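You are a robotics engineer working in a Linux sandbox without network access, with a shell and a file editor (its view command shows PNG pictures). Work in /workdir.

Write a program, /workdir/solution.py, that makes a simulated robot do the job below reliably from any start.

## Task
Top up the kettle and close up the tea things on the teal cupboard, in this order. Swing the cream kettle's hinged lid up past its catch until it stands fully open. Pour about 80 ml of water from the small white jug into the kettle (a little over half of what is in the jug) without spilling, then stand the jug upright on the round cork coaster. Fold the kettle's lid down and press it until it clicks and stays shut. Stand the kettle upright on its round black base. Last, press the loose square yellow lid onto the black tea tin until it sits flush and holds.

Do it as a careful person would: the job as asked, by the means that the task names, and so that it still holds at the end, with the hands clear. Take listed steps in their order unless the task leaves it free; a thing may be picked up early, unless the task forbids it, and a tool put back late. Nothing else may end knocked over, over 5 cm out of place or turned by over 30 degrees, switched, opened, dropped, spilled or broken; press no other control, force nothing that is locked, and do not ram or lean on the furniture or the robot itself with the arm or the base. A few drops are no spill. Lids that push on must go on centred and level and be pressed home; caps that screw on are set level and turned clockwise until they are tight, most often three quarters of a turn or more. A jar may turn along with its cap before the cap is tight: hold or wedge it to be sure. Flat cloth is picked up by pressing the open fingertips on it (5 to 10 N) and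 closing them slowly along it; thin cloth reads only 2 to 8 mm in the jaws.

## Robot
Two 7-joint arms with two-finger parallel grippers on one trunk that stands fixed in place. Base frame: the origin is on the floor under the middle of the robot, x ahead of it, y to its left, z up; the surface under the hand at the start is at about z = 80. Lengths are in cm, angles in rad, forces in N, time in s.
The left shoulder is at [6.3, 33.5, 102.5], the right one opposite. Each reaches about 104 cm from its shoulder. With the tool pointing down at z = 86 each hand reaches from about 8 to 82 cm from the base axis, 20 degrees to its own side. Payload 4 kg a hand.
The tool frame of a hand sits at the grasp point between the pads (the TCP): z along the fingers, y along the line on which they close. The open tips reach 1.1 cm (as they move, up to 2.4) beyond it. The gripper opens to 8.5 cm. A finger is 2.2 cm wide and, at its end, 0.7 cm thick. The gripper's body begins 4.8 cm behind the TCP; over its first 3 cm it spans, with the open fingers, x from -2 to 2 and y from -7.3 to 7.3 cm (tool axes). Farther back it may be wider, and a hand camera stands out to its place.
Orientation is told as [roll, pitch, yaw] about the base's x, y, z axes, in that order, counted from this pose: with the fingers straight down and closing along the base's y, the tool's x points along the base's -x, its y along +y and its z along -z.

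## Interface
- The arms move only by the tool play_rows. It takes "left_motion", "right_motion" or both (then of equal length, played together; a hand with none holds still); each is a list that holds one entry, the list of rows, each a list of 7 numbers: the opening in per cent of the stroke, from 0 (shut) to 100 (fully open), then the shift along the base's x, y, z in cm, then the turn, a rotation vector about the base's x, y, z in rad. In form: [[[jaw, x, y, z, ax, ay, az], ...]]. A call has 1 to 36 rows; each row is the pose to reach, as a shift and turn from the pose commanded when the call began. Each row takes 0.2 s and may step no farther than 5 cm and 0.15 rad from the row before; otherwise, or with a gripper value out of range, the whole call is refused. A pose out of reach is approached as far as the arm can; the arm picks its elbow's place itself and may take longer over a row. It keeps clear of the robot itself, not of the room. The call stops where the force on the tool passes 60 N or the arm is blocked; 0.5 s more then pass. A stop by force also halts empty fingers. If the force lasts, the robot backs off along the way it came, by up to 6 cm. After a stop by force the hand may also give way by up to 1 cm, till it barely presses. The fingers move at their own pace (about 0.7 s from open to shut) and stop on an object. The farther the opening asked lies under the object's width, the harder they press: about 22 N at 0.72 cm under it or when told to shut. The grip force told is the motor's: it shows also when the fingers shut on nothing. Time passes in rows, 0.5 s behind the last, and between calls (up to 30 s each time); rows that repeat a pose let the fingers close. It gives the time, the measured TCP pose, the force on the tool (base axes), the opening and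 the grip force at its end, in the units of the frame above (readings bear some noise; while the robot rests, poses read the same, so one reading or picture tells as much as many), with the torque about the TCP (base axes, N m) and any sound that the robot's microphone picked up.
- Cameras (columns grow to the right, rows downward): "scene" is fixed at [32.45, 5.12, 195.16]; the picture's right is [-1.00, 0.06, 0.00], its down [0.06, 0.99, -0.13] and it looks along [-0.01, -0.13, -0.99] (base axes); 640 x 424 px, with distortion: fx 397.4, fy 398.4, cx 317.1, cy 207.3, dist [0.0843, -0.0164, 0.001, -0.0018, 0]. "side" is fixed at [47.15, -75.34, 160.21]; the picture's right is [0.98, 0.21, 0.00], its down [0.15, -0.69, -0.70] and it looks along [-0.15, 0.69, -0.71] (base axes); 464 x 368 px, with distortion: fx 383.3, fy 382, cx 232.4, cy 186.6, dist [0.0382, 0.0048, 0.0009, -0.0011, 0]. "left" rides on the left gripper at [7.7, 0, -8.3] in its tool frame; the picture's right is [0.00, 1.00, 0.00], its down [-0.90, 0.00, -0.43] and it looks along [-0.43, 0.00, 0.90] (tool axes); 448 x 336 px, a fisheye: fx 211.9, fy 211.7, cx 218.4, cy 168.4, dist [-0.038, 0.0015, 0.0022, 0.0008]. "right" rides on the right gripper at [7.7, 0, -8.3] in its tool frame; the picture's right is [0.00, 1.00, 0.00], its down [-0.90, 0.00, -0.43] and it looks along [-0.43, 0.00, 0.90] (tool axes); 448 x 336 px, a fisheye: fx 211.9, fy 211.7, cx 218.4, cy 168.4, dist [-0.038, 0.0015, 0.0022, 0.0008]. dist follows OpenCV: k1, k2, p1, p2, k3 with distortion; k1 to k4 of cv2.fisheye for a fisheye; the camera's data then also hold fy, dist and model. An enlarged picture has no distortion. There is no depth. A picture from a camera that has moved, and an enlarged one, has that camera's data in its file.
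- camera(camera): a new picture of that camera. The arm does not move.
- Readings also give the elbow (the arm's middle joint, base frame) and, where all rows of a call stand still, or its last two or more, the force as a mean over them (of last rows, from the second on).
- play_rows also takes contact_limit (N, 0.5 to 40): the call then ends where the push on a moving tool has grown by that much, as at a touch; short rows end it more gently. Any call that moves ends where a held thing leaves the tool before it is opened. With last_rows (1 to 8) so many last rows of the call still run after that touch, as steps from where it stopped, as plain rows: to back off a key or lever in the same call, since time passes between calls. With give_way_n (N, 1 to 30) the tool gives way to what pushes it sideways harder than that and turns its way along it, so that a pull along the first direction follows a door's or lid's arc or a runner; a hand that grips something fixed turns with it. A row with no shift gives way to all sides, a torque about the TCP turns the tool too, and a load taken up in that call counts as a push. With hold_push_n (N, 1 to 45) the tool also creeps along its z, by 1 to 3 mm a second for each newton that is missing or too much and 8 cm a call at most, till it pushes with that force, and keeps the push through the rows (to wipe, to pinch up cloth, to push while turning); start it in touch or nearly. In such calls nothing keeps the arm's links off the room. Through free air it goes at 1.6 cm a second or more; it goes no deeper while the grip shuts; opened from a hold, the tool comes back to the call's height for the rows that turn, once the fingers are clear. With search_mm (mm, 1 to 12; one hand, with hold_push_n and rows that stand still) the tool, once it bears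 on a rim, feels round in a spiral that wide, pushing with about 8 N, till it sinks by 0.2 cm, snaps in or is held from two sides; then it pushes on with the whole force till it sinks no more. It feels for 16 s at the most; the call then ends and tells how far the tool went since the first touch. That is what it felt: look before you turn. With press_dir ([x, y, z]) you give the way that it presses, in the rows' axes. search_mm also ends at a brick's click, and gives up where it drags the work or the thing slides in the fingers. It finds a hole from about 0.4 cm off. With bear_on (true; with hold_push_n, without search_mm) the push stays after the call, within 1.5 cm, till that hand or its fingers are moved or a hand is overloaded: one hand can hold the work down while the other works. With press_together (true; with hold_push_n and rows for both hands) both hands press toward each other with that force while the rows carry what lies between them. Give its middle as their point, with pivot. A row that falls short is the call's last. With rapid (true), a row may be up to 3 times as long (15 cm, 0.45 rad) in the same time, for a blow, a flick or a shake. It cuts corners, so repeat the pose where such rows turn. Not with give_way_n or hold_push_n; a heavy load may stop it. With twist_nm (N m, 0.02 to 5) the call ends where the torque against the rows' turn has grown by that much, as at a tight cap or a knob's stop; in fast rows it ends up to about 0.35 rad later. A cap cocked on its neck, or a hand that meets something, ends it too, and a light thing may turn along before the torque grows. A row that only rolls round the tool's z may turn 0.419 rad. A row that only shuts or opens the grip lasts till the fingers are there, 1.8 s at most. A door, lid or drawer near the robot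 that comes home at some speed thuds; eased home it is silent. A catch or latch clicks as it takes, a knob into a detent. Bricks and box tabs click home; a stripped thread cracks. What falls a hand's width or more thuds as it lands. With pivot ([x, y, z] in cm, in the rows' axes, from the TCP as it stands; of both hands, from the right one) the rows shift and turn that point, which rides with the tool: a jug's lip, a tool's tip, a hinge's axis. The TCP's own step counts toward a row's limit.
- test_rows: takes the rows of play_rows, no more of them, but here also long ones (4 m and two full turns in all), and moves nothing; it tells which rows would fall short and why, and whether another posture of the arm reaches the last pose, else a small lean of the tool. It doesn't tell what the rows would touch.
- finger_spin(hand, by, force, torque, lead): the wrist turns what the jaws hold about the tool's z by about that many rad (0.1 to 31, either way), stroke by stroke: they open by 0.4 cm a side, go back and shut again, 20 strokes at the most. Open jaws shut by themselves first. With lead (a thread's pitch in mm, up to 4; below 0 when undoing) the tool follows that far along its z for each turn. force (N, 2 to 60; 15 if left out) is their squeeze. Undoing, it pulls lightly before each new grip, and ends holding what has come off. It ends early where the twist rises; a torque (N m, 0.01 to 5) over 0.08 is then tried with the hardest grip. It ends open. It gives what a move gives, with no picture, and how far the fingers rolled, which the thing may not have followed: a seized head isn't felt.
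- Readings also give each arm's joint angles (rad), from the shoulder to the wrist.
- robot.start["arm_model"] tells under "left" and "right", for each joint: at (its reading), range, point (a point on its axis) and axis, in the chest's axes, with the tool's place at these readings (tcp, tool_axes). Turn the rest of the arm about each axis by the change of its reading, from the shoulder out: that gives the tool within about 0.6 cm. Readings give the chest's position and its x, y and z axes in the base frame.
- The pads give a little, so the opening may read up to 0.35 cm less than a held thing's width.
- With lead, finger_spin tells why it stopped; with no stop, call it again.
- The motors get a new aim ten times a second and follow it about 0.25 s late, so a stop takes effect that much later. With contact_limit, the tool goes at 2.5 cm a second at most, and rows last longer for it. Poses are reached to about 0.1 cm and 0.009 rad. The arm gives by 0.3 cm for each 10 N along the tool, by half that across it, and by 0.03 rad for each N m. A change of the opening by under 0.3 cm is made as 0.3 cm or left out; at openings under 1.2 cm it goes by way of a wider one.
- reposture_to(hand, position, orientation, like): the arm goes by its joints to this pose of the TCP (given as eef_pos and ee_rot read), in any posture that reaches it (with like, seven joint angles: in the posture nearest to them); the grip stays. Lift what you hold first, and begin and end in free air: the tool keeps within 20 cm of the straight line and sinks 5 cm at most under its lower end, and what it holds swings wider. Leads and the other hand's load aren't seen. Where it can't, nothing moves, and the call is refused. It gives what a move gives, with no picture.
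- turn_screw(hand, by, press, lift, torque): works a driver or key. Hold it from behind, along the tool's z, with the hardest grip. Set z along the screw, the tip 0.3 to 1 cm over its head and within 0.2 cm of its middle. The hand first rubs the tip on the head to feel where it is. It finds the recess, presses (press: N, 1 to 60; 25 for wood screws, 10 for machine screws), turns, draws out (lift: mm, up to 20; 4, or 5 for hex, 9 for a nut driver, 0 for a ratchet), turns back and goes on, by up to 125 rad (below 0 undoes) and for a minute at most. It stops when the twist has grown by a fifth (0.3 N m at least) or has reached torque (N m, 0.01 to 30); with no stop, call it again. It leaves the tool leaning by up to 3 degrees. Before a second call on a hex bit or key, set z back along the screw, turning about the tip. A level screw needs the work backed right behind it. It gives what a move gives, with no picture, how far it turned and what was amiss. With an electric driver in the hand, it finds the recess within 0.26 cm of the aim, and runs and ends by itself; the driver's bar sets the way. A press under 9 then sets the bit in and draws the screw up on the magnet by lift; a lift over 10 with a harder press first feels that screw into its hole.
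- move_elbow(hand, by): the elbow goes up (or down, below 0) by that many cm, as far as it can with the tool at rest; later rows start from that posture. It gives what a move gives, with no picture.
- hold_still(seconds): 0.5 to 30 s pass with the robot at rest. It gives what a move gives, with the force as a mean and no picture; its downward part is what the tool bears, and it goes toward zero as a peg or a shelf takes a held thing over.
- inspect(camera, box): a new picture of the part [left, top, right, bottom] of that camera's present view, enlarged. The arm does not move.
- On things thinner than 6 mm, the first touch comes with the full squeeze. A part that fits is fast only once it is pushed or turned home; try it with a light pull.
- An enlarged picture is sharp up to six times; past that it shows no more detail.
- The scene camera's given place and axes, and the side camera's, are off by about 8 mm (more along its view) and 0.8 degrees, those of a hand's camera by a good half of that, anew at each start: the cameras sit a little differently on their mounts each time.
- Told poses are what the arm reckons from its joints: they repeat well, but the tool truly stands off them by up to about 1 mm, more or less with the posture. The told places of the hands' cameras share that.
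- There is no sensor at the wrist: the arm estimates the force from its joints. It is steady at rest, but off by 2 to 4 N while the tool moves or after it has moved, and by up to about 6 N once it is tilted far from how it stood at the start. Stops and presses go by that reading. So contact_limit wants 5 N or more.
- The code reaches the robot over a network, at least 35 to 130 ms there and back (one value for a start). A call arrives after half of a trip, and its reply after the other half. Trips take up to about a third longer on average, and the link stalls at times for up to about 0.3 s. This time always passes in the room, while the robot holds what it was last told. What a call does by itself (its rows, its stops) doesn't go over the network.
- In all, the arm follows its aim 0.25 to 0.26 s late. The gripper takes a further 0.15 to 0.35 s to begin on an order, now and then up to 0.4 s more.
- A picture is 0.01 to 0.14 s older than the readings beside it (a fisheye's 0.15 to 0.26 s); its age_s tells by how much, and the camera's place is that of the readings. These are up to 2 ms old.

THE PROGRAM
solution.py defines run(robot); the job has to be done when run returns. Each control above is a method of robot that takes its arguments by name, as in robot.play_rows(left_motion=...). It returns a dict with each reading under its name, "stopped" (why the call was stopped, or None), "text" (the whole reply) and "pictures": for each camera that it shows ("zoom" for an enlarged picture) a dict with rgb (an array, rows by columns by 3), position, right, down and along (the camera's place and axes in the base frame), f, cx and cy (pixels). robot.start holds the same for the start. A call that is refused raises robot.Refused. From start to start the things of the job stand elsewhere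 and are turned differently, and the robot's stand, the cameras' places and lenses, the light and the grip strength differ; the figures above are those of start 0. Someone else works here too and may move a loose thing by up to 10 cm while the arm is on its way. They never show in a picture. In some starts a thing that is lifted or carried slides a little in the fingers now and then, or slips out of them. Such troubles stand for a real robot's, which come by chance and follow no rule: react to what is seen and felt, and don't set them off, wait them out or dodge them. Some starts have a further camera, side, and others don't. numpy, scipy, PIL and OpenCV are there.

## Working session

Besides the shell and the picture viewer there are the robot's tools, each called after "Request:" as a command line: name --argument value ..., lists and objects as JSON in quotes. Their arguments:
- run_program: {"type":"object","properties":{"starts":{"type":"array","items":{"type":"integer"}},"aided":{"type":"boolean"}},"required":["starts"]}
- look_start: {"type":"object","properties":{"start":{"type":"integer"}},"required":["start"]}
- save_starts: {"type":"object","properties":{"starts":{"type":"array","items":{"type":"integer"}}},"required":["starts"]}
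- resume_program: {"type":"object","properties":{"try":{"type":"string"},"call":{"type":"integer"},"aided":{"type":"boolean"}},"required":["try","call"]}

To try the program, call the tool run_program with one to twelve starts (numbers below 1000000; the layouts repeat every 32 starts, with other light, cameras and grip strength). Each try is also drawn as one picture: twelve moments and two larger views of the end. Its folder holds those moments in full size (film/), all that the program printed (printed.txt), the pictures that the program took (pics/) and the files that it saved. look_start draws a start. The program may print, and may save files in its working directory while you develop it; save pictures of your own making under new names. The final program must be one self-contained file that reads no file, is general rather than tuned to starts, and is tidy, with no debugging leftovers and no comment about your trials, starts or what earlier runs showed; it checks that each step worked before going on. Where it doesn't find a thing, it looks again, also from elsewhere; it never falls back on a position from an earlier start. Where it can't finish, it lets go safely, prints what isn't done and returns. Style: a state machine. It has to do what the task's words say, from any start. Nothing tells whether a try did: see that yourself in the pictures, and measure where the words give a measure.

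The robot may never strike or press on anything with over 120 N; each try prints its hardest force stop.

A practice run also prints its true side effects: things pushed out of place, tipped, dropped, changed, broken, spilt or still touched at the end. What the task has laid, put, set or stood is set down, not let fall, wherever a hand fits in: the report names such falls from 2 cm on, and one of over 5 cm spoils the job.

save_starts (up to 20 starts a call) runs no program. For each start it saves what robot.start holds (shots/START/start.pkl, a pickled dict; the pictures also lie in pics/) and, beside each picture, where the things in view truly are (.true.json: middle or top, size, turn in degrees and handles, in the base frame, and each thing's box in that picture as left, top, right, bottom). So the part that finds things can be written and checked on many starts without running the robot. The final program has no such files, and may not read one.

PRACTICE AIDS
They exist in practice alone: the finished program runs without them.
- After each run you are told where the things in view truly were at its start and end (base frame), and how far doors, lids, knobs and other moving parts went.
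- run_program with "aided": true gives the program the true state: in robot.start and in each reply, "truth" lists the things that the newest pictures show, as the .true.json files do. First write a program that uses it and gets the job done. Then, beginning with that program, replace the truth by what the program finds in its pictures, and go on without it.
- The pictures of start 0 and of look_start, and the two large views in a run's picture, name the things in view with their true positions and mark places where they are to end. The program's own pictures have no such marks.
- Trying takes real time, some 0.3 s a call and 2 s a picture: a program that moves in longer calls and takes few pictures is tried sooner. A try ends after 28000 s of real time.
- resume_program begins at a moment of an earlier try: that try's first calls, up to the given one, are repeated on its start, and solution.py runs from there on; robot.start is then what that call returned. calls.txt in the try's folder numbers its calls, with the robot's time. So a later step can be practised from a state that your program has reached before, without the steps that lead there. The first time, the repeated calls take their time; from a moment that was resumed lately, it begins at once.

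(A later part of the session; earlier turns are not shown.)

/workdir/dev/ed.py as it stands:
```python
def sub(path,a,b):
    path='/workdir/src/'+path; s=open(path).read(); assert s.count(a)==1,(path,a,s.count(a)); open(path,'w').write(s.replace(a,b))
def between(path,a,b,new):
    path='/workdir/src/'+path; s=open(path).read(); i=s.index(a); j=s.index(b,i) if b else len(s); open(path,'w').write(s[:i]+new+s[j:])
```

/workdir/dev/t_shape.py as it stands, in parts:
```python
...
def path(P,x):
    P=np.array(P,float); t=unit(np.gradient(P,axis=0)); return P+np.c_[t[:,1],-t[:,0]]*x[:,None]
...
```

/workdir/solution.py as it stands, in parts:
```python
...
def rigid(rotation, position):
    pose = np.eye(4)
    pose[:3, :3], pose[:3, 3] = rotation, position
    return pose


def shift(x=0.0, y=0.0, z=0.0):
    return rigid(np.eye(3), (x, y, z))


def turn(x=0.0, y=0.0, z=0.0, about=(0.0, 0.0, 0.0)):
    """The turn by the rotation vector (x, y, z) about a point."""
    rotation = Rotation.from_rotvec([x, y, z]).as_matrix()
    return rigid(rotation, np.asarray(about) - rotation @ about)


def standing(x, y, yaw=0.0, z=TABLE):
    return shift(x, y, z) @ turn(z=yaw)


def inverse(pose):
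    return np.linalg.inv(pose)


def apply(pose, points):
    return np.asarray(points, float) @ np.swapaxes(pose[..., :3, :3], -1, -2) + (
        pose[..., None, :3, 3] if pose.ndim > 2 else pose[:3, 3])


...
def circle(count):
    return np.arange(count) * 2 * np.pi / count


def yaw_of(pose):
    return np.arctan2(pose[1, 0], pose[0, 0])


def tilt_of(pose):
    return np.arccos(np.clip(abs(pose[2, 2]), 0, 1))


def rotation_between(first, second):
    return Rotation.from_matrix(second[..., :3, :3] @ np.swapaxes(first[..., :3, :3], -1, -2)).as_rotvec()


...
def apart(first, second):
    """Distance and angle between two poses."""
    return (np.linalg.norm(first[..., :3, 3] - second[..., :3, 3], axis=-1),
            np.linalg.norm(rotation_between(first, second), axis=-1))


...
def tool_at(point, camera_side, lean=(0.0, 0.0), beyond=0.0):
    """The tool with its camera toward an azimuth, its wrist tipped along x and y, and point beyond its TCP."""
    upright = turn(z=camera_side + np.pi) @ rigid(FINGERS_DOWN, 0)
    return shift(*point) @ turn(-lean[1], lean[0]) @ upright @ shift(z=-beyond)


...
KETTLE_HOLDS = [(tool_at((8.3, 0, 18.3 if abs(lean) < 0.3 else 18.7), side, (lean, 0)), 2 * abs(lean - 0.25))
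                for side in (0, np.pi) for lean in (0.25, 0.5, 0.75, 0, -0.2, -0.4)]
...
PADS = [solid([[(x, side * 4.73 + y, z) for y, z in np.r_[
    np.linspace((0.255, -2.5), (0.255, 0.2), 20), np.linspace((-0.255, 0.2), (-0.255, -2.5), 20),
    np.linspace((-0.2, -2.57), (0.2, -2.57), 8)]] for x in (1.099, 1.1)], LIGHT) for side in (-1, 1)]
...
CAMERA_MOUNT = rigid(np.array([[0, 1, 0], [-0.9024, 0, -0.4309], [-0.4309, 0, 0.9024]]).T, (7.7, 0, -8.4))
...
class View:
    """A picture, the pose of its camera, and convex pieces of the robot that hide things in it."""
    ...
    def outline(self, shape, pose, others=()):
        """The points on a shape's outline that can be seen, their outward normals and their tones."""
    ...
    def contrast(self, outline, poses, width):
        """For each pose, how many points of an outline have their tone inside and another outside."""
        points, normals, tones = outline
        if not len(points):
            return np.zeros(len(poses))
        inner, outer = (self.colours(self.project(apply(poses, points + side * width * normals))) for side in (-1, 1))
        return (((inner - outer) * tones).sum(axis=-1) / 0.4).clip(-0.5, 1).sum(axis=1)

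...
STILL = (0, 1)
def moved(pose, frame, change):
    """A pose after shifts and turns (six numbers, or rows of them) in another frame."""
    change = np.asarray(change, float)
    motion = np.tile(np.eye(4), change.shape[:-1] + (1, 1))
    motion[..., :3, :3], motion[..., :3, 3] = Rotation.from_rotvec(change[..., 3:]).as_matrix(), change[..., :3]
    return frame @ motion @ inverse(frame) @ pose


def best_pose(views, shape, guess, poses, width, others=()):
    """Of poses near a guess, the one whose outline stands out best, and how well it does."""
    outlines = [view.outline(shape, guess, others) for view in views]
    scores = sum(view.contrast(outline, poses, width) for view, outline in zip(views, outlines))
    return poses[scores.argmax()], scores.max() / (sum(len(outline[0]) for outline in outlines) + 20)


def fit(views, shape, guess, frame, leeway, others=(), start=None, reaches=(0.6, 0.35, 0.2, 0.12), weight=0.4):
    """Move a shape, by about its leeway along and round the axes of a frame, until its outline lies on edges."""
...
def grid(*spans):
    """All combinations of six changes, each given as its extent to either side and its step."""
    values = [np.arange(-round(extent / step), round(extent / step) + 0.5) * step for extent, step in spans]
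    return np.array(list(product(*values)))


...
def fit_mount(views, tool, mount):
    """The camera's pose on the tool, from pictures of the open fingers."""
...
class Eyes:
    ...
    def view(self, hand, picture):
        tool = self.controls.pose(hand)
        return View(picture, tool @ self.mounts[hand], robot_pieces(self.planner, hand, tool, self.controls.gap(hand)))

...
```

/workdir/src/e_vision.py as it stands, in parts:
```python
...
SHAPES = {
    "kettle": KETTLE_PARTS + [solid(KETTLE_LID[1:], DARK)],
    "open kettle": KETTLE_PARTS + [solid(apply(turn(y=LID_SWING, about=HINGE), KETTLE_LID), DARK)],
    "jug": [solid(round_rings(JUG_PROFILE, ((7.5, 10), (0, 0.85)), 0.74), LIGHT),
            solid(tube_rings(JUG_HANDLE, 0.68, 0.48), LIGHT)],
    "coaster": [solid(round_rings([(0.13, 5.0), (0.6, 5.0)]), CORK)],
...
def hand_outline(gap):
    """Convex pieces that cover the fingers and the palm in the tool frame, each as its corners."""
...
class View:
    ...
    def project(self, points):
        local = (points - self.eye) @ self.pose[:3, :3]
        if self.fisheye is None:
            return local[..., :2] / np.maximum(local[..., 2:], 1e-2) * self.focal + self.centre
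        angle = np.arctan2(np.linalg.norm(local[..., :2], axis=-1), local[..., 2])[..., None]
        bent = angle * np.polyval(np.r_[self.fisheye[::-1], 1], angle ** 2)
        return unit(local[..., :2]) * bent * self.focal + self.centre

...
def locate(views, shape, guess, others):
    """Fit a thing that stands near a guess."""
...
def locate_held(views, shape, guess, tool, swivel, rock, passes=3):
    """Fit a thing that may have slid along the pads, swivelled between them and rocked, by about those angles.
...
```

```bash
cd /workdir; cat > dev/mt3.py <<'E'
import sys, json, glob, numpy as np, cv2, time
sys.path.insert(0,'/workdir')
from solution import *
from multiprocessing import Pool
def load(f):
    d=json.load(open(f[:-4]+'.json')); d['rgb']=cv2.imread(f)[:,:,::-1].copy(); return d
def fm(views, tool, mount):
    camera = tool @ mount
    poses = moved(tool, tool, grid((2.0, 0.1), (2.0, 0.1), (2.4, 0.4), STILL, STILL, STILL))
    scores = sum(view.contrast(view.outline(PADS, tool), poses, 0.1) for view in views)
    fits = []
    for _ in range(8):
        start = poses[scores.argmax()]
        scores[np.linalg.norm((poses - start)[:, :3, 3], axis=1) < 0.5] = -np.inf
        start, _ = best_pose(views, PADS, start, moved(start, tool, grid((0.1, 0.05), (0.1, 0.05), (1.0, 0.05), STILL, STILL, STILL)), 0.1)
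        fits.append(fit(views, PADS, tool, camera, [0.5] * 3 + [0.008] * 3, (), start, (0.25, 0.15, 0.08, 0.04, 0.03, 0.03), 1.0))
    return fits
def one(job):
    run,k=job
    fs=sorted(glob.glob(run+'/pics/*_zoom.png'))[2*k:2*k+2]
    pics=[load(f) for f in fs]
    tool=tool_at((38,42*(1-2*k),116),0,(-0.55,0))
    views=[View(p,tool@CAMERA_MOUNT) for p in pics]
    m=fit_mount(views,tool,CAMERA_MOUNT)
    F=fit([View(p,tool@m) for p in pics],PADS,tool,tool@m,np.zeros(6),reaches=(.03,))
    t=time.time(); fits=fm(views,tool,CAMERA_MOUNT); t=time.time()-t
    b=max(fits,key=merit); m2=inverse(b.pose)@tool@CAMERA_MOUNT
    return run[5:],k,np.round(m[:3,3]-CAMERA_MOUNT[:3,3],2),'%.2f'%F.support,'|',np.round(m2[:3,3]-CAMERA_MOUNT[:3,3],2),'%.2f %d'%(b.support,b.count),'DIFF %.2f'%apart(m,m2)[0] if apart(m,m2)[0]>0.08 else '',' '.join('%.2f'%f.support for f in fits),'%.1fs'%t
if __name__=='__main__':
    with Pool() as p:
        for r in p.map(one,[(r,k) for r in sorted(glob.glob('runs/05[678]_*')) for k in (0,1)]): print(*r)
E
time OMP_NUM_THREADS=1 python dev/mt3.py
```

```text
056_start146 0 [-0.56  0.23  0.07] 0.93 | [-0.56  0.23  0.07] 0.93 45  0.93 0.93 0.93 0.22 0.36 0.48 0.40 0.57 0.3s
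056_start146 1 [-0.1  -0.5   0.53] 0.98 | [-0.1  -0.5   0.53] 0.98 51  0.98 0.98 0.98 0.67 0.67 0.71 0.41 0.90 0.3s
056_start211 0 [-0.38 -0.48  0.32] 0.95 | [-0.38 -0.48  0.32] 0.95 47  0.95 0.95 0.62 0.41 0.66 0.42 0.95 0.74 0.3s
056_start211 1 [-0.22  0.06 -0.26] 0.98 | [-0.22  0.06 -0.26] 0.98 50  0.98 0.98 0.98 0.49 0.40 0.81 0.31 0.40 0.3s
056_start212 0 [ 0.3   0.11 -0.11] 0.99 | [ 0.3   0.11 -0.11] 0.99 46  0.99 0.99 0.62 0.43 0.41 0.41 0.41 0.43 0.3s
056_start212 1 [-0.01 -0.07 -0.02] 0.97 | [-0.01 -0.07 -0.02] 0.97 45  0.97 0.97 0.60 0.37 0.44 0.70 0.97 0.44 0.3s
056_start213 0 [0.72 0.76 0.06] 0.98 | [0.72 0.76 0.06] 0.98 49  0.98 0.98 0.98 0.45 0.54 0.63 0.57 0.26 0.3s
056_start213 1 [0.07 0.16 0.22] 0.96 | [0.07 0.16 0.22] 0.96 45  0.96 0.96 0.96 0.58 0.46 0.41 0.53 0.37 0.3s
056_start214 0 [ 0.36 -0.37 -0.67] 0.99 | [ 0.36 -0.37 -0.67] 0.99 49  0.99 0.99 0.30 0.99 0.41 0.48 0.41 0.45 0.3s
056_start214 1 [-0.24  0.03  0.28] 0.97 | [-0.24  0.03  0.28] 0.97 47  0.97 0.97 0.42 0.37 0.64 0.51 0.97 0.47 0.3s
056_start215 0 [ 0.04 -0.23  0.67] 1.00 | [ 0.04 -0.23  0.67] 1.00 50  1.00 1.00 0.40 0.73 0.40 0.43 1.00 1.00 0.3s
056_start215 1 [-0.71  0.15  1.04] 0.95 | [-0.71  0.15  1.04] 0.95 47  0.95 0.95 0.70 0.42 0.40 0.42 0.43 0.53 0.3s
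056_start216 0 [-0.42 -0.05  0.59] 0.98 | [-0.42 -0.05  0.59] 0.98 48  0.98 0.98 0.46 0.98 0.68 0.35 0.37 0.53 0.3s
056_start216 1 [-0.08 -0.32  0.56] 0.98 | [-0.08 -0.32  0.56] 0.98 48  0.98 0.98 0.98 0.48 0.67 0.28 0.41 0.42 0.3s
056_start217 0 [-0.04 -0.25 -0.35] 0.97 | [-0.04 -0.25 -0.35] 0.97 46  0.97 0.97 0.97 0.38 0.45 0.38 0.30 0.37 0.3s
056_start217 1 [0.06 0.13 0.34] 0.96 | [0.06 0.13 0.34] 0.96 48  0.96 0.96 0.45 0.47 0.35 0.38 0.38 0.96 0.3s
056_start218 0 [ 0.17 -0.04  0.61] 0.98 | [ 0.17 -0.04  0.61] 0.98 47  0.98 0.98 0.46 0.36 0.55 0.37 0.98 0.38 0.3s
056_start218 1 [ 0.12 -0.11  0.09] 1.00 | [ 0.12 -0.11  0.09] 1.00 48  1.00 1.00 1.00 0.40 0.45 0.44 0.49 0.46 0.3s
056_start219 0 [-0.19  0.47  0.88] 0.96 | [-0.19  0.47  0.88] 0.96 50  0.96 0.96 0.43 0.61 0.96 0.41 0.42 0.39 0.3s
056_start219 1 [ 0.06 -0.7   0.1 ] 0.97 | [ 0.06 -0.7   0.1 ] 0.97 52  0.97 0.97 0.97 0.38 0.55 0.45 0.37 0.94 0.3s
056_start220 0 [-0.1  -0.09  0.54] 0.98 | [-0.1  -0.09  0.54] 0.98 49  0.98 0.98 0.98 0.43 0.46 0.40 0.39 0.57 0.3s
056_start220 1 [0.24 0.05 0.94] 0.95 | [0.24 0.05 0.94] 0.96 51  0.96 0.52 0.96 0.45 0.96 0.46 0.57 0.35 0.3s
056_start242 0 [ 0.52  0.29 -0.38] 0.97 | [ 0.52  0.29 -0.38] 0.97 54  0.97 0.30 0.97 0.51 0.46 0.97 0.52 0.49 0.3s
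056_start242 1 [ 0.52 -0.23 -0.8 ] 0.96 | [ 0.52 -0.23 -0.8 ] 0.97 46  0.97 0.97 0.58 0.96 0.56 0.38 0.31 0.56 0.3s
057_start227 0 [0.34 0.02 0.42] 0.97 | [0.34 0.02 0.42] 0.97 48  0.97 0.97 0.39 0.39 0.37 0.44 0.97 0.37 0.3s
057_start227 1 [-0.58 -0.18  0.15] 1.00 | [-0.58 -0.18  0.15] 1.00 46  1.00 1.00 1.00 0.50 0.69 0.40 0.38 0.40 0.3s
057_start232 0 [ 0.17 -0.48  0.06] 0.98 | [ 0.17 -0.48  0.06] 0.98 48  0.98 0.98 0.46 0.53 0.98 0.56 0.50 0.84 0.3s
057_start232 1 [0.05 0.03 0.37] 0.97 | [0.05 0.03 0.37] 0.97 50  0.97 0.97 0.44 0.41 0.36 0.53 0.97 0.97 0.3s
057_start240 0 [ 0.52  0.17 -0.55] 0.98 | [ 0.52  0.17 -0.55] 0.98 47  0.98 0.98 0.41 0.98 0.46 0.49 0.36 0.98 0.3s
057_start240 1 [-0.32 -0.07 -0.27] 0.98 | [-0.32 -0.07 -0.27] 0.98 45  0.98 0.98 0.98 0.43 0.41 0.35 0.37 0.39 0.3s
057_start274 0 [-0.13 -0.09  0.27] 0.97 | [-0.13 -0.09  0.27] 0.97 46  0.97 0.97 0.45 0.65 0.35 0.83 0.97 0.86 0.3s
057_start274 1 [-0.15  0.38 -0.06] 0.94 | [-0.15  0.38 -0.06] 0.95 52  0.95 0.94 0.50 0.64 0.40 0.30 0.94 0.52 0.3s
057_start306 0 [ 0.59 -0.42 -0.9 ] 0.95 | [ 0.59 -0.42 -0.9 ] 0.95 49  0.95 0.95 0.59 0.41 0.47 0.30 0.95 0.95 0.3s
057_start306 1 [-0.27 -0.07  0.55] 0.97 | [-0.27 -0.07  0.55] 0.97 47  0.97 0.97 0.97 0.66 0.48 0.42 0.47 0.42 0.3s
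057_start338 0 [ 0.38 -0.4   0.35] 0.99 | [ 0.39 -0.4   0.35] 0.99 50  0.99 0.99 0.53 0.63 0.45 0.99 0.64 0.40 0.3s
057_start338 1 [0.19 0.62 0.15] 0.97 | [0.19 0.62 0.15] 0.97 48  0.97 0.97 0.97 0.27 0.48 0.44 0.84 0.37 0.3s
058_start243 0 [ 0.16 -0.25  0.19] 0.99 | [ 0.16 -0.25  0.19] 0.99 47  0.99 0.99 0.99 0.53 0.52 0.35 0.67 0.27 0.3s
058_start243 1 [ 0.19  0.15 -0.27] 0.98 | [ 0.19  0.15 -0.27] 0.98 50  0.98 0.96 0.98 0.61 0.45 0.39 0.40 0.40 0.3s
058_start244 0 [ 0.38 -0.19 -0.55] 0.91 | [ 0.38 -0.21 -0.59] 0.99 44  0.94 0.92 0.64 0.99 0.94 0.58 0.99 0.60 0.3s
058_start244 1 [-0.04  0.18 -0.4 ] 0.98 | [-0.04  0.18 -0.4 ] 0.98 44  0.98 0.98 0.56 0.38 0.63 0.98 0.57 0.45 0.3s
058_start245 0 [-0.15  0.15  1.15] 0.97 | [-0.15  0.15  1.15] 0.97 53  0.97 0.74 0.32 0.43 0.97 0.67 0.43 0.97 0.3s
058_start245 1 [ 0.49 -0.21 -0.48] 0.97 | [ 0.49 -0.21 -0.48] 0.97 47  0.97 0.97 0.47 0.48 0.46 0.52 0.88 0.46 0.3s
058_start246 0 [ 1.43  0.95 -0.9 ] 0.45 | [-0.02 -0.1   0.29] 0.95 45 DIFF 2.15 0.93 0.43 0.95 0.47 0.43 0.47 0.93 0.87 0.3s
058_start246 1 [ 0.15  0.03 -0.05] 0.95 | [ 0.15  0.03 -0.05] 0.95 46  0.95 0.95 0.38 0.47 0.45 0.42 0.44 0.95 0.3s
058_start247 0 [0.22 0.03 0.58] 0.96 | [0.22 0.03 0.58] 0.96 47  0.96 0.43 0.96 0.96 0.44 0.32 0.71 0.23 0.3s
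058_start247 1 [0.27 0.33 0.19] 0.97 | [0.27 0.33 0.19] 0.97 51  0.97 0.97 0.30 0.96 0.97 0.48 0.48 0.47 0.3s
058_start248 0 [ 0.24 -0.26  0.33] 0.97 | [ 0.24 -0.26  0.33] 0.97 52  0.93 0.93 0.33 0.54 0.56 0.97 0.42 0.90 0.3s
058_start248 1 [ 0.26 -0.24 -0.66] 0.94 | [ 0.26 -0.24 -0.66] 0.96 50  0.96 0.94 0.94 0.49 0.49 0.31 0.69 0.49 0.3s
058_start249 0 [-0.28  0.21  0.29] 0.96 | [-0.28  0.21  0.29] 0.96 48  0.96 0.96 0.44 0.44 0.66 0.24 0.31 0.96 0.3s
058_start249 1 [0.17 0.12 0.09] 0.98 | [0.17 0.12 0.09] 0.98 48  0.98 0.98 0.98 0.40 0.42 0.49 0.46 0.42 0.3s
058_start250 0 [ 0.25  0.25 -0.31] 0.97 | [ 0.25  0.25 -0.31] 0.97 47  0.97 0.97 0.80 0.97 0.61 0.63 0.38 0.30 0.3s
058_start250 1 [-0.59 -0.01  1.14] 1.00 | [-0.59 -0.01  1.14] 1.00 53  1.00 1.00 0.48 0.54 0.43 0.39 1.00 0.64 0.3s
058_start251 0 [-0.17 -0.05  0.5 ] 0.95 | [-0.17 -0.04  0.51] 0.95 48  0.95 0.95 0.44 0.95 0.65 0.69 0.74 0.91 0.3s
058_start251 1 [ 0.67 -0.08 -0.21] 0.94 | [ 0.67 -0.08 -0.21] 0.94 49  0.94 0.94 0.94 0.57 0.51 0.46 0.57 0.33 0.3s
058_start252 0 [ 0.99 -0.13 -0.7 ] 0.96 | [ 0.99 -0.13 -0.7 ] 0.96 51  0.96 0.96 0.66 0.96 0.58 0.63 0.18 0.33 0.3s
058_start252 1 [ 0.98 -0.13 -0.7 ] 0.96 | [ 0.98 -0.13 -0.7 ] 0.96 49  0.96 0.96 0.68 0.96 0.61 0.65 0.35 0.65 0.2s
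058_start370 0 [-0.04  0.28  0.47] 0.94 | [-0.04  0.28  0.47] 0.94 52  0.94 0.94 0.94 0.44 0.47 0.53 0.44 0.39 0.3s
058_start370 1 [0.47 0.17 0.24] 0.96 | [0.47 0.17 0.24] 0.96 50  0.96 0.96 0.38 0.51 0.96 0.67 0.86 0.37 0.3s
058_start402 0 [-0.32  0.12 -0.01] 0.91 | [-0.32  0.12 -0.01] 0.91 46  0.91 0.91 0.46 0.75 0.91 0.66 0.38 0.75 0.3s
058_start402 1 [ 0.55 -0.16  0.44] 0.96 | [ 0.55 -0.16  0.44] 0.96 44  0.96 0.96 0.58 0.96 0.69 0.43 0.44 0.40 0.3s
real	0m14.166s
user	0m24.322s
sys	0m1.731s
```

```bash
cd /workdir; python - <<'E'
import json,glob
for f in sorted(glob.glob('runs/058_start249/pics/1[45]*.json')): print(f[-13:],json.load(open(f)))
E
cat dev/spy.py | head -40; cat build.sh; cat dev/r_test.py | head -40; grep -n "def tool_at" -A12 src/a_geometry.py;  grep -n "def robot_pieces" -A16 src/e_vision.py; sed -n 1,140p src/b_planner.py
```

```text
141_zoom.json {'position': [50.89, -8.62, 125.52], 'right': [0.6922, -0.708, 0.1396], 'down': [-0.712, -0.6386, 0.2919], 'along': [-0.1175, -0.3014, -0.9462], 'f': 381.7, 'cx': 195.0, 'cy': 455.5, 'age_s': 0.249}
143_zoom.json {'position': [52.44, -34.5, 109.96], 'right': [-0.0, -1.0, 0.0015], 'down': [-0.9043, 0.0007, 0.4269], 'along': [-0.4269, -0.0014, -0.9043], 'f': 416.8, 'cx': 231.8, 'cy': 478.7, 'age_s': 0.246}
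150_zoom.json {'position': [51.84, -8.72, 110.92], 'right': [-0.0275, 0.9996, -0.0019], 'down': [0.8006, 0.0231, 0.5987], 'along': [0.5985, 0.015, -0.801], 'f': 227.7, 'cx': 230.4, 'cy': 323.8, 'age_s': 0.251}
155_zoom.json {'position': [40.27, 42.05, 127.24], 'right': [-0.0029, -1.0, -0.0018], 'down': [-0.9946, 0.003, -0.1041], 'along': [0.1041, 0.0015, -0.9946], 'f': 209.7, 'cx': -1.9, 'cy': 449.6, 'age_s': 0.196}
156_zoom.json {'position': [47.77, -8.92, 107.17], 'right': [-0.0288, 0.9996, -0.0012], 'down': [0.3668, 0.0117, 0.9302], 'along': [0.9298, 0.0263, -0.367], 'f': 298.7, 'cx': 229.8, 'cy': 147.0, 'age_s': 0.251}


# development spy: saves pictures and states, and compares with the truth where there is any
import pickle, time, sys, copy
np.set_printoptions(precision=2,suppress=True,linewidth=200)
def pp(P): return '(%.1f %.1f %.1f y%.0f t%.0f)'%(P[0,3],P[1,3],P[2,3],np.degrees(yaw_of(P)),np.degrees(tilt_of(P)))
NAMES=dict(kettle=('kettle',(3.1,0,9.8)),jug=('milk jug',(1.8,0,5)),coaster=('coaster',(0,0,.3)),base=('kettle base',(0,0,1.13)),tin=('tea tin',(0,0,5.63)),lid=('lid',(0,0,.9)),timer=('kitchen timer',(0,0,1.7)),spoon=('teaspoon',(0,0,.7)),plug=('kettle plug',(0,0,0)))
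def true_pose(T,name):
    n,c=NAMES[name]
    if name=='base' and 'electric kettle base' in T: return standing(*T['electric kettle base']['top'][:2])
    if n not in T: return None
    t=T[n]; P=shift(*t['centre'])@turn(z=np.radians(t['yaw']) if name not in('coaster','base','plug') else 0)
    if name=='kettle': P=P@turn(y=-np.radians(t['tilt']))
    return P@shift(*-np.array(c))
#END_TRUTH
LOG=open('log.txt','w')
def log(*a): print(*a,file=LOG,flush=True)
PlainEyes,PlainJob,plain_run=Eyes,Job,run
class Eyes(PlainEyes):
    def __init__(s,world,planner,controls):
        super().__init__(world,planner,controls); s.c=controls; s.truth={t['name']:t for t in controls.robot.start.get('truth') or []}; s.n=0; s.calls=0; s.fresh=set()
        call=controls.call
        def spy(control,**a):
            s.calls+=1; r=call(control,**a)
            if r.get('truth'): s.fresh={t['name'] for t in r['truth']}; s.truth.update({t['name']:t for t in r['truth']})
            for l in r['text'].split('\n'):
                if not l.startswith(('left_','right_','chest','time_s','truth')) and 'joints allow' not in l and 'so far' not in l and control not in('camera','inspect') and l.strip(): log('     ~',s.calls,l[:170])
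            if control in('camera','inspect'):
                s.pic=(a['camera'],list(r['pictures'].values())[0]); f=sys._getframe(1); names=[]; name=''
                while f: names.append(f.f_code.co_name); name=name or (f.f_locals.get('name') if f.f_code.co_name=='close_up' else ''); f=f.f_back
                s.tag=next((t for k,t in(('calibrate','finger'),('hold_on','held_'+name),('correction','correction_'+name),('confirm','confirm_'+name),('study','study_'+name),('survey','survey')) if k in names),'other'); s.keep(s.tag,guess=s.world.poses.get(name))
            return r
        controls.call=spy
    def keep(s,tag,**more):
        cam,p=s.pic
        pickle.dump(dict(cam=cam,pic=p,tag=tag,tools={h:s.c.pose(h) for h in SIDES},gap={h:s.c.gap(h) for h in SIDES},joints=dict(s.planner.joints),truth=dict(s.truth),poses=dict(s.world.poses),open=s.world.kettle_open,state=s.job.state,mount=s.mounts.get(cam),**more),open('pic%03d_%s.pkl'%(s.n,tag),'wb')); s.n+=1
    def versus(s,name,P,more=''):
        T=true_pose(s.truth,name); out=''
        if T is not None:
            c=NAMES[name][1]; d=apply(P,c)-apply(T,c); a=np.degrees(yaw_of(inverse(T)@P)); a=(a+45)%90-45 if name in('lid','tin') else 0 if name in('base','coaster') else a; tt=s.truth.get(NAMES[name][0],{}).get('tilt',0)
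#!/bin/bash
# build.sh [dev files...] : concatenates the sources, then any development add-ons
cd /workdir; cat src/[a-z]_*.py "$@" > solution.py; python -m py_compile solution.py && wc -l solution.py

DIR=80
def can_follow(s,route):
    m=s.motion(route.hand,[*route.way,*route.poses[1:]])
    try: t=s.robot.test_rows(**m)['text']
    except s.robot.Refused as r: t='REFUSED '+str(r)
    print('yaw %.0f cost %.1f way %d'%(np.degrees(yaw_of(route.detail[0])),route.cost,len(route.way)),'end joints',route.joints); print(np.array(list(m.values())[0][0])[:6,1:]); print(t[:700])
    dense=steps_along([s.pose(route.hand),*route.way],6,.3)
    if len(dense)<=36:
        try: t=s.robot.test_rows(**s.motion(route.hand,dense))['text']
        except s.robot.Refused as r: t='REFUSED '+str(r)
        print('DENSE',len(dense),t[:500])
    return False
def run(robot):
    job,state=restore(robot,'/workdir/runs/052_start114/state052.pkl'); job.visits['move_kettle']=2
    def put(stands,onto):
        print('joints',job.planner.joints['right'],job.planner.arms['right'].limits.T)
        for r in job.choices.puts(job.held,job.hand,job.hold,stands,onto,job.hang(),tight=.2)[:3]: can_follow(job.controls,r)
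    Job.put=lambda s,*a:put(*a)
    job.move_kettle()
107:def tool_at(point, camera_side, lean=(0.0, 0.0), beyond=0.0):
108-    """The tool with its camera toward an azimuth, its wrist tipped along x and y, and point beyond its TCP."""
109-    upright = turn(z=camera_side + np.pi) @ rigid(FINGERS_DOWN, 0)
110-    return shift(*point) @ turn(-lean[1], lean[0]) @ upright @ shift(z=-beyond)
111-
112-
113-def steps_along(poses, length, angle, eased=False):
114-    """The poses after the first on the way through all of them, at most a length and an angle apart."""
115-    poses = np.asarray(poses)
116-    turns = rotation_between(poses[:-1], poses[1:])
117-    moves = np.diff(poses[:, :3, 3], axis=0)
118-    spans = np.maximum(np.linalg.norm(moves, axis=1) / length, np.linalg.norm(turns, axis=1) / angle) + 1e-9
119-    pace = np.ones(max(1, int(np.ceil(spans.sum()))))
85:def robot_pieces(planner, hand, tool, gap):
86-    """Convex pieces that cover the fingers of a hand and the whole other arm."""
87-    ball = unit(np.array([way for way in product((-1, 0, 1), repeat=3) if any(way)], float))
88-    return ([apply(tool, corners) for corners in hand_outline(gap)]
89-            + [centre + 1.15 * radius * ball for centre, radius in zip(*planner.body(OTHER[hand]))])
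90-
91-
92-def pieces_of(shape, pose):
93-    """A shape as convex pieces, each with its tone."""
94-    return [(apply(pose, part.rings[index:index + 2].reshape(-1, 3)), part.tone)
95-            for part in shape for index in range(len(part.rings) - 1)]
96-
97-
98-# ----------------------------------------------------------------------------- pictures
99-
100-CAMERA_MOUNT = rigid(np.array([[0, 1, 0], [-0.9024, 0, -0.4309], [-0.4309, 0, 0.9024]]).T, (7.7, 0, -8.4))
101-PAD_BOXES = ((90, 180, 170, 290), (265, 180, 345, 290))
# ----------------------------------------------------------------------------- shapes

# What stands in the way, as upright cylinders in the thing's frame: x, y, radius, bottom, top.
KETTLE_BODY = [(0, 0, 7.9, 0, 6), (0, 0, 7.4, 6, 12), (0, 0, 6.8, 12, 17), (0, 0, 6.2, 17, 19.9),
               (-6.4, 0, 1.8, 15.5, 19.8), (7.3, 0, 1.3, 16.8, 20.3), (9.7, 0, 1.4, 16.5, 19.4),
               (12.1, 0, 1.6, 4, 19), (9.5, 0, 1.6, 3, 6), (4.5, -8.9, 1.8, 0, 3.2)]
SHUT_LID = [(0, 0, 4.0, 19.9, 21.1), (-1.35, 0, 1.3, 21, 22.8)]
OPEN_LID = [(5.3, y, 1.3, 19.9, 30.3) for y in (-4.6, -2.3, 0, 2.3, 4.6)] + [(7.0, 0, 1.3, 26.2, 28.8)]
CYLINDERS = {
    "jug": [(0, 0, 3.8, 0, 6), (0, 0, 3.2, 6, 10), (-3.0, 0, 1.0, 8.5, 10), (4.6, 0, 1.0, 2.5, 9.4),
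            (6.6, 0, 1.0, 3.5, 9)],
    "tin": [(x, y, 2.6, 0, 11.4) for x in (-1.6, 1.6) for y in (-1.6, 1.6)],
    "lid": [(0, 0, 5.3, 0, 1.9)],
    "coaster": [(0, 0, 5.0, 0, 0.6)],
    "base": [(0, 0, 9.0, 0, 2.3)],
    "plug": [(0, 0, 3.2, -5, 3)],
}

# What is carried, as spheres in the thing's frame: x, y, z, radius.
SPHERES = {
    "jug": [(0, 0, 3.8, 3.8), (0, 0, 6.7, 3.2), (-3.2, 0, 9.4, 0.8), (6.0, 0, 7.6, 1.6), (6.0, 0, 4.8, 1.4)]
    + [(r * np.cos(a), r * np.sin(a), z, 0.8) for a in circle(6) for r, z in ((2.3, 9.3), (2.0, 0.8))],
    "lid": [(x, y, 0.9, 0.9) for x in (-2.9, 0, 2.9) for y in (-2.9, 0, 2.9)],
    "kettle": [(0, 0, 7.5, 7.4), (0, 0, 14.5, 6.7), (-6.6, 0, 18.4, 1.6), (11.9, 0, 17, 1.8), (12.1, 0, 12, 1.6),
               (11.5, 0, 6, 1.8), (4.6, -9.1, 2.2, 1.4)]
    + [(r * np.cos(a), r * np.sin(a), z, 1.8) for a in circle(10) for r, z in ((6.0, 1.8), (4.4, 18.5))],
}
FINGER_SPHERES = 4

# What each thing is to stand on in the end, and how high above the top that is.
SEATS = {"jug": ("coaster", 0.6), "kettle": ("base", 1.7), "lid": ("tin", 10.1)}


def hand_spheres(gap):
    """The hand as spheres in the tool frame, the fingers first."""
    tip, knuckle = 2.4 - 1.3 * (gap / 8.5) ** 2, 6.0 + 1.3 * gap / 8.5
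    paired = [(0, gap / 2 + 0.3, tip - 1.1, 1.1), (0, gap / 2 + 0.9, tip - 3.6, 1.4),
              (0, knuckle - 1.9, -5.2, 1.7), (0, knuckle - 1.9, -8.4, 1.9), (0, 1.8, -6.9, 2.1),
              (-1.0, knuckle - 1.0, -6.5, 1.0), (1.0, knuckle - 1.0, -6.5, 1.0),
              (-3.9, 1.2, -9.5, 1.6), (-3.9, 1.2, -11.0, 1.6), (6.3, 3.0, -15.1, 1.9)]
    middle = [(8.0, 0, -9.8, 2.0), (5.3, 0, -11.8, 2.2), (6.3, 0, -15.1, 1.9), (0, 0, -11.8, 3.8), (0, 0, -15.2, 3.9),
              (0, 0, -19.0, 4.2), (0, 0, -23.0, 4.8), (0, 0, -27.0, 5.0), (0, 0, -31.0, 5.6)]
    return np.array([(x, side * y, z, r) for x, y, z, r in paired for side in (-1, 1)] + middle)


class World:
    """Where the things stand, and how much room they leave."""

    ROBOT = [(6, 33, 6.5, 0, 108), (6, -33, 6.5, 0, 108), (-3, 0, 6, 0, 200)]

    def __init__(self):
        self.poses = {}
        self.wall = 62.0
        self.kettle_open = self.cord_on_base = False
        self.clutter = []

    def cylinders(self, name):
        if name == "kettle":
            return KETTLE_BODY + (OPEN_LID if self.kettle_open else SHUT_LID)
        return self.clutter if name == "clutter" else CYLINDERS[name]

    def bears(self, name):
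        """Whether the thing that belongs on this one stands on it."""
        return any(under == name and top in self.poses and self.poses[top][2, 3] > TABLE + 0.3
                   for top, (under, _) in SEATS.items())

    def room(self, centres, radii, exempt=None, on_table=False):
        """The free distance round each sphere. exempt maps a thing to the spheres that may touch it."""
        room = np.minimum(self.wall - centres[..., 0], centres[..., 2] - TABLE + 9 * on_table)
        for x, y, radius, _, top in self.ROBOT:
            side = np.hypot(centres[..., 0] - x, centres[..., 1] - y) - radius
            room = np.minimum(room, np.maximum(side, centres[..., 2] - top))
        for name, pose in self.poses.items():
            parts = np.array(self.cylinders(name))
            middles = apply(pose, parts[:, :3] * (1, 1, 0))
            extent = (np.hypot(parts[:, 0], parts[:, 1]) + parts[:, 2]).max()
            near = centres[..., 2] - radii < pose[2, 3] + parts[:, 4].max() + 5
            near &= np.hypot(centres[..., 0] - pose[0, 3], centres[..., 1] - pose[1, 3]) - radii < extent + 5
            if exempt and name in exempt:
                near &= ~exempt[name]
            offsets = centres[near][:, None] - middles
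            side = np.hypot(offsets[..., 0], offsets[..., 1]) - parts[:, 2]
            ends = np.maximum(offsets[..., 2] - parts[:, 4], parts[:, 3] - offsets[..., 2])
            distance = np.where((side > 0) & (ends > 0), np.hypot(side, ends), np.maximum(side, ends))
            room[near] = np.minimum(room[near], distance.min(axis=1))
        return room - radii

    def hidden(self, eye, points, but):
        """The share of the points that things other than one hide from an eye."""
        sights = points[:, None] + np.linspace(0.15, 0.85, 8)[:, None] * (eye - points)[:, None]
        return (self.room(sights, 0.0, {name: np.True_ for name in but}).min(axis=1) < 0).mean()


# ----------------------------------------------------------------------------- planning

class Arm:
    """One arm's kinematics, for many postures at once."""

    def __init__(self, model, chest):
        self.rest = np.array(model["at"])
        self.limits = np.array(model["range"])
        self.points = np.array(model["point"]) + chest
        self.axes = unit(np.array(model["axis"]))
        self.tool = rigid(np.array(model["tool_axes"]).T, np.array(model["tcp"]) + chest)
        self.shoulder = self.points[1]
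        self.twists = np.zeros((7, 4, 4))
        self.twists[:, :3, :3] = np.cross(np.eye(3), self.axes[:, None])
        self.twists[:, :3, 3] = np.cross(self.points, self.axes)

    def chain(self, joints):
        """The tool's pose, and a point on each joint with its axis."""
        change = (joints - self.rest)[..., None, None]
        links = np.eye(4) + np.sin(change) * self.twists + (1 - np.cos(change)) * (self.twists @ self.twists)
        for index in range(1, 7):
            links[:, index] = links[:, index - 1] @ links[:, index]
        points = np.einsum("njab,jb->nja", links[..., :3, :3], self.points) + links[..., :3, 3]
        return links[:, 6] @ self.tool, points, np.einsum("njab,jb->nja", links[..., :3, :3], self.axes)

    def follow(self, start, paths):
        """The postures along tool paths of equal length, with the least joint motion as the robot does it."""
        joints, postures, places = np.tile(start, (len(paths), 1)), [], []
        for goal in np.swapaxes(paths, 0, 1):
            for _ in range(2):
                tool, points, axes = self.chain(joints)
                twist = 0.5 * np.cross(tool[:, :3, :3], goal[:, :3, :3], axis=1).sum(axis=2)
                error = np.concatenate([(goal[:, :3, 3] - tool[:, :3, 3]) / 100, twist], axis=1)
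                jacobian = np.concatenate([np.cross(axes, tool[:, None, :3, 3] - points) / 100, axes], axis=2)
                square = np.swapaxes(jacobian, 1, 2) @ jacobian + 1e-5 * np.eye(6)
                joints = joints + np.clip((jacobian @ np.linalg.solve(square, error[..., None]))[..., 0], -0.6, 0.6)
            postures.append(joints)
            places.append(points[:, (1, 3, 5)])
        return np.stack(postures, axis=1), np.stack(places, axis=1)

    @staticmethod
    def link_centres(places):
        """Points along the upper arm and the forearm, from the places of shoulder, elbow and wrist."""
        weights = [(0.6, 0.4, 0), (0.3, 0.7, 0), (0, 1, 0), (0, 0.75, 0.25), (0, 0.5, 0.5), (0, 0.25, 0.75)]
        return np.einsum("kj,...ja->...ka", np.array(weights), places)
```

```bash
cd /workdir; python - <<'E'
import sys; sys.path.insert(0,'dev')
from ed import between
between('e_vision.py','def fit_mount(',None,'''def fit_mount(views, tool, mount):
    """The camera's pose on the tool, from pictures of the open fingers. The best of several rough fits is taken."""
    camera, fits = tool @ mount, []
    poses = moved(tool, tool, grid((2.0, 0.1), (2.0, 0.1), (2.4, 0.4), STILL, STILL, STILL))
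    scores = sum(view.contrast(view.outline(PADS, tool), poses, 0.1) for view in views)
    finer = grid((0.1, 0.05), (0.1, 0.05), (1.0, 0.05), STILL, STILL, STILL)
    for _ in range(12):
        start = poses[scores.argmax()]
        scores[np.linalg.norm((poses - start)[:, :3, 3], axis=1) < 0.5] = -np.inf
        start, _ = best_pose(views, PADS, start, moved(start, tool, finer), 0.1)
        fits.append(fit(views, PADS, tool, camera, [0.5] * 3 + [0.008] * 3, (), start,
                        (0.25, 0.15, 0.08, 0.04, 0.03, 0.03), 1.0))
    seen = max(fits, key=merit)
    return inverse(seen.pose) @ camera if seen.support > 0.7 else mount


''')
E
./build.sh
cat > dev/hk.py <<'E'
import sys, json, glob, numpy as np, cv2, time
sys.path.insert(0,'/workdir')
from solution import *
np.set_printoptions(precision=2,suppress=True,linewidth=200)
def load(f):
    d=json.load(open(f[:-4]+'.json')); d['rgb']=cv2.imread(f)[:,:,::-1].copy(); return d
TOLD=rigid(CAMERA_MOUNT[:3,:3],(7.7,0,-8.3))
def toolof(p):
    R=np.array([p['right'],p['down'],p['along']]).T; u,_,v=np.linalg.svd(R); return rigid(u@v,p['position'])@inverse(TOLD)
def pp(P): return '(%.1f %.1f %.1f y%.0f t%.0f)'%(P[0,3],P[1,3],P[2,3],np.degrees(yaw_of(P)),np.degrees(tilt_of(P)))
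run='runs/058_start249/pics/'
fs=sorted(glob.glob(run+'*_zoom.png')); M=[]
for k in (0,1):
    pics=[load(f) for f in fs[2*k:2*k+2]]; t=toolof(pics[0]); M.append(fit_mount([View(p,t@CAMERA_MOUNT) for p in pics],t,CAMERA_MOUNT))
def view(n,k,gap):
    p=load(run+n+'_zoom.png'); t=toolof(p); return View(p,t@M[k],[apply(t,c) for c in hand_outline(gap)]),t,p
v,t,_=view('150',1,5.0); K=locate([v],SHAPES['kettle'],standing(54,-8.6,0.03),[]); print(pp(K.pose),K.support)
print('pre hold',(inverse(K.pose)@t@shift(z=6))[:3])
hold=min((h for h,_ in KETTLE_HOLDS),key=lambda h:apart(h,inverse(K.pose)@t@shift(z=6))[1]); print(hold[:3])
near,t,pn=view('156',1,2.3); far,_,pf=view('155',0,8.5)
G=t@inverse(hold); print('guess',pp(G))
F=locate_held([far],SHAPES['kettle'],G,t,.22,.015); print('far',pp(F.pose),F.support,F.count,apart(inverse(F.pose)@t,hold))
G2=turn(*rotation_between(G,F.pose),about=t[:3,3])@G
N=locate_held([near],SHAPES['kettle'],G2,t,.02,.015); print('near',pp(N.pose),N.support,N.count,apart(inverse(N.pose)@t,hold), len(near.outline(SHAPES['kettle'],G2)[0]))
ims=[]
for w,p in((far,pf),(near,pn)):
    im=p['rgb'][:,:,::-1].copy()
    for P,c in((G,(0,0,255)),(F.pose,(0,255,0)),(N.pose,(255,0,0))):
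        for q in w.project(apply(P,w.outline(SHAPES['kettle'],P)[0])): cv2.circle(im,tuple(int(x) for x in q),2,c,-1)
    ims.append(cv2.resize(im,(700,700)))
cv2.imwrite('v/m.png',np.hstack(ims))
for h,c in KETTLE_HOLDS: print((h@CAMERA_MOUNT)[:3,3],c)
E
python dev/hk.py
```

```text
1840 solution.py
(53.8 -8.7 80.0 y1 t0) 0.9092537473952116
pre hold [[-0.98 -0.    0.2   8.41]
 [-0.    1.   -0.    0.05]
 [-0.2  -0.   -0.98 18.4 ]]
[[-0.98  0.    0.2   8.3 ]
 [ 0.    1.    0.    0.  ]
 [-0.2   0.   -0.98 18.3 ]]
guess (61.5 -8.5 86.4 y2 t31)
far (57.1 -8.2 86.7 y2 t18) 0.5594363100837869 123 (np.float64(0.4333773743643182), np.float64(0.23203405771012586))
near (56.2 -8.4 87.8 y2 t17) 0.7222222222222222 18 (np.float64(1.430223160144577), np.float64(0.24691388621476676)) 14
[17.84 -0.   24.53] 0.0
[19.08 -0.   22.38] 0.5
[19.66 -0.   19.6 ] 1.0
[16.  -0.  26.7] 0.5
[14.18 -0.   28.06] 0.9
[12.12 -0.   29.44] 1.3
[ 2.92  0.   28.34] 0.0
[ 5.57  0.   29.76] 0.5
[ 8.39  0.   30.09] 1.0
[ 0.6  0.  26.7] 0.5
[-0.92  0.   25.  ] 0.9
[-2.06  0.   23.44] 1.3
```

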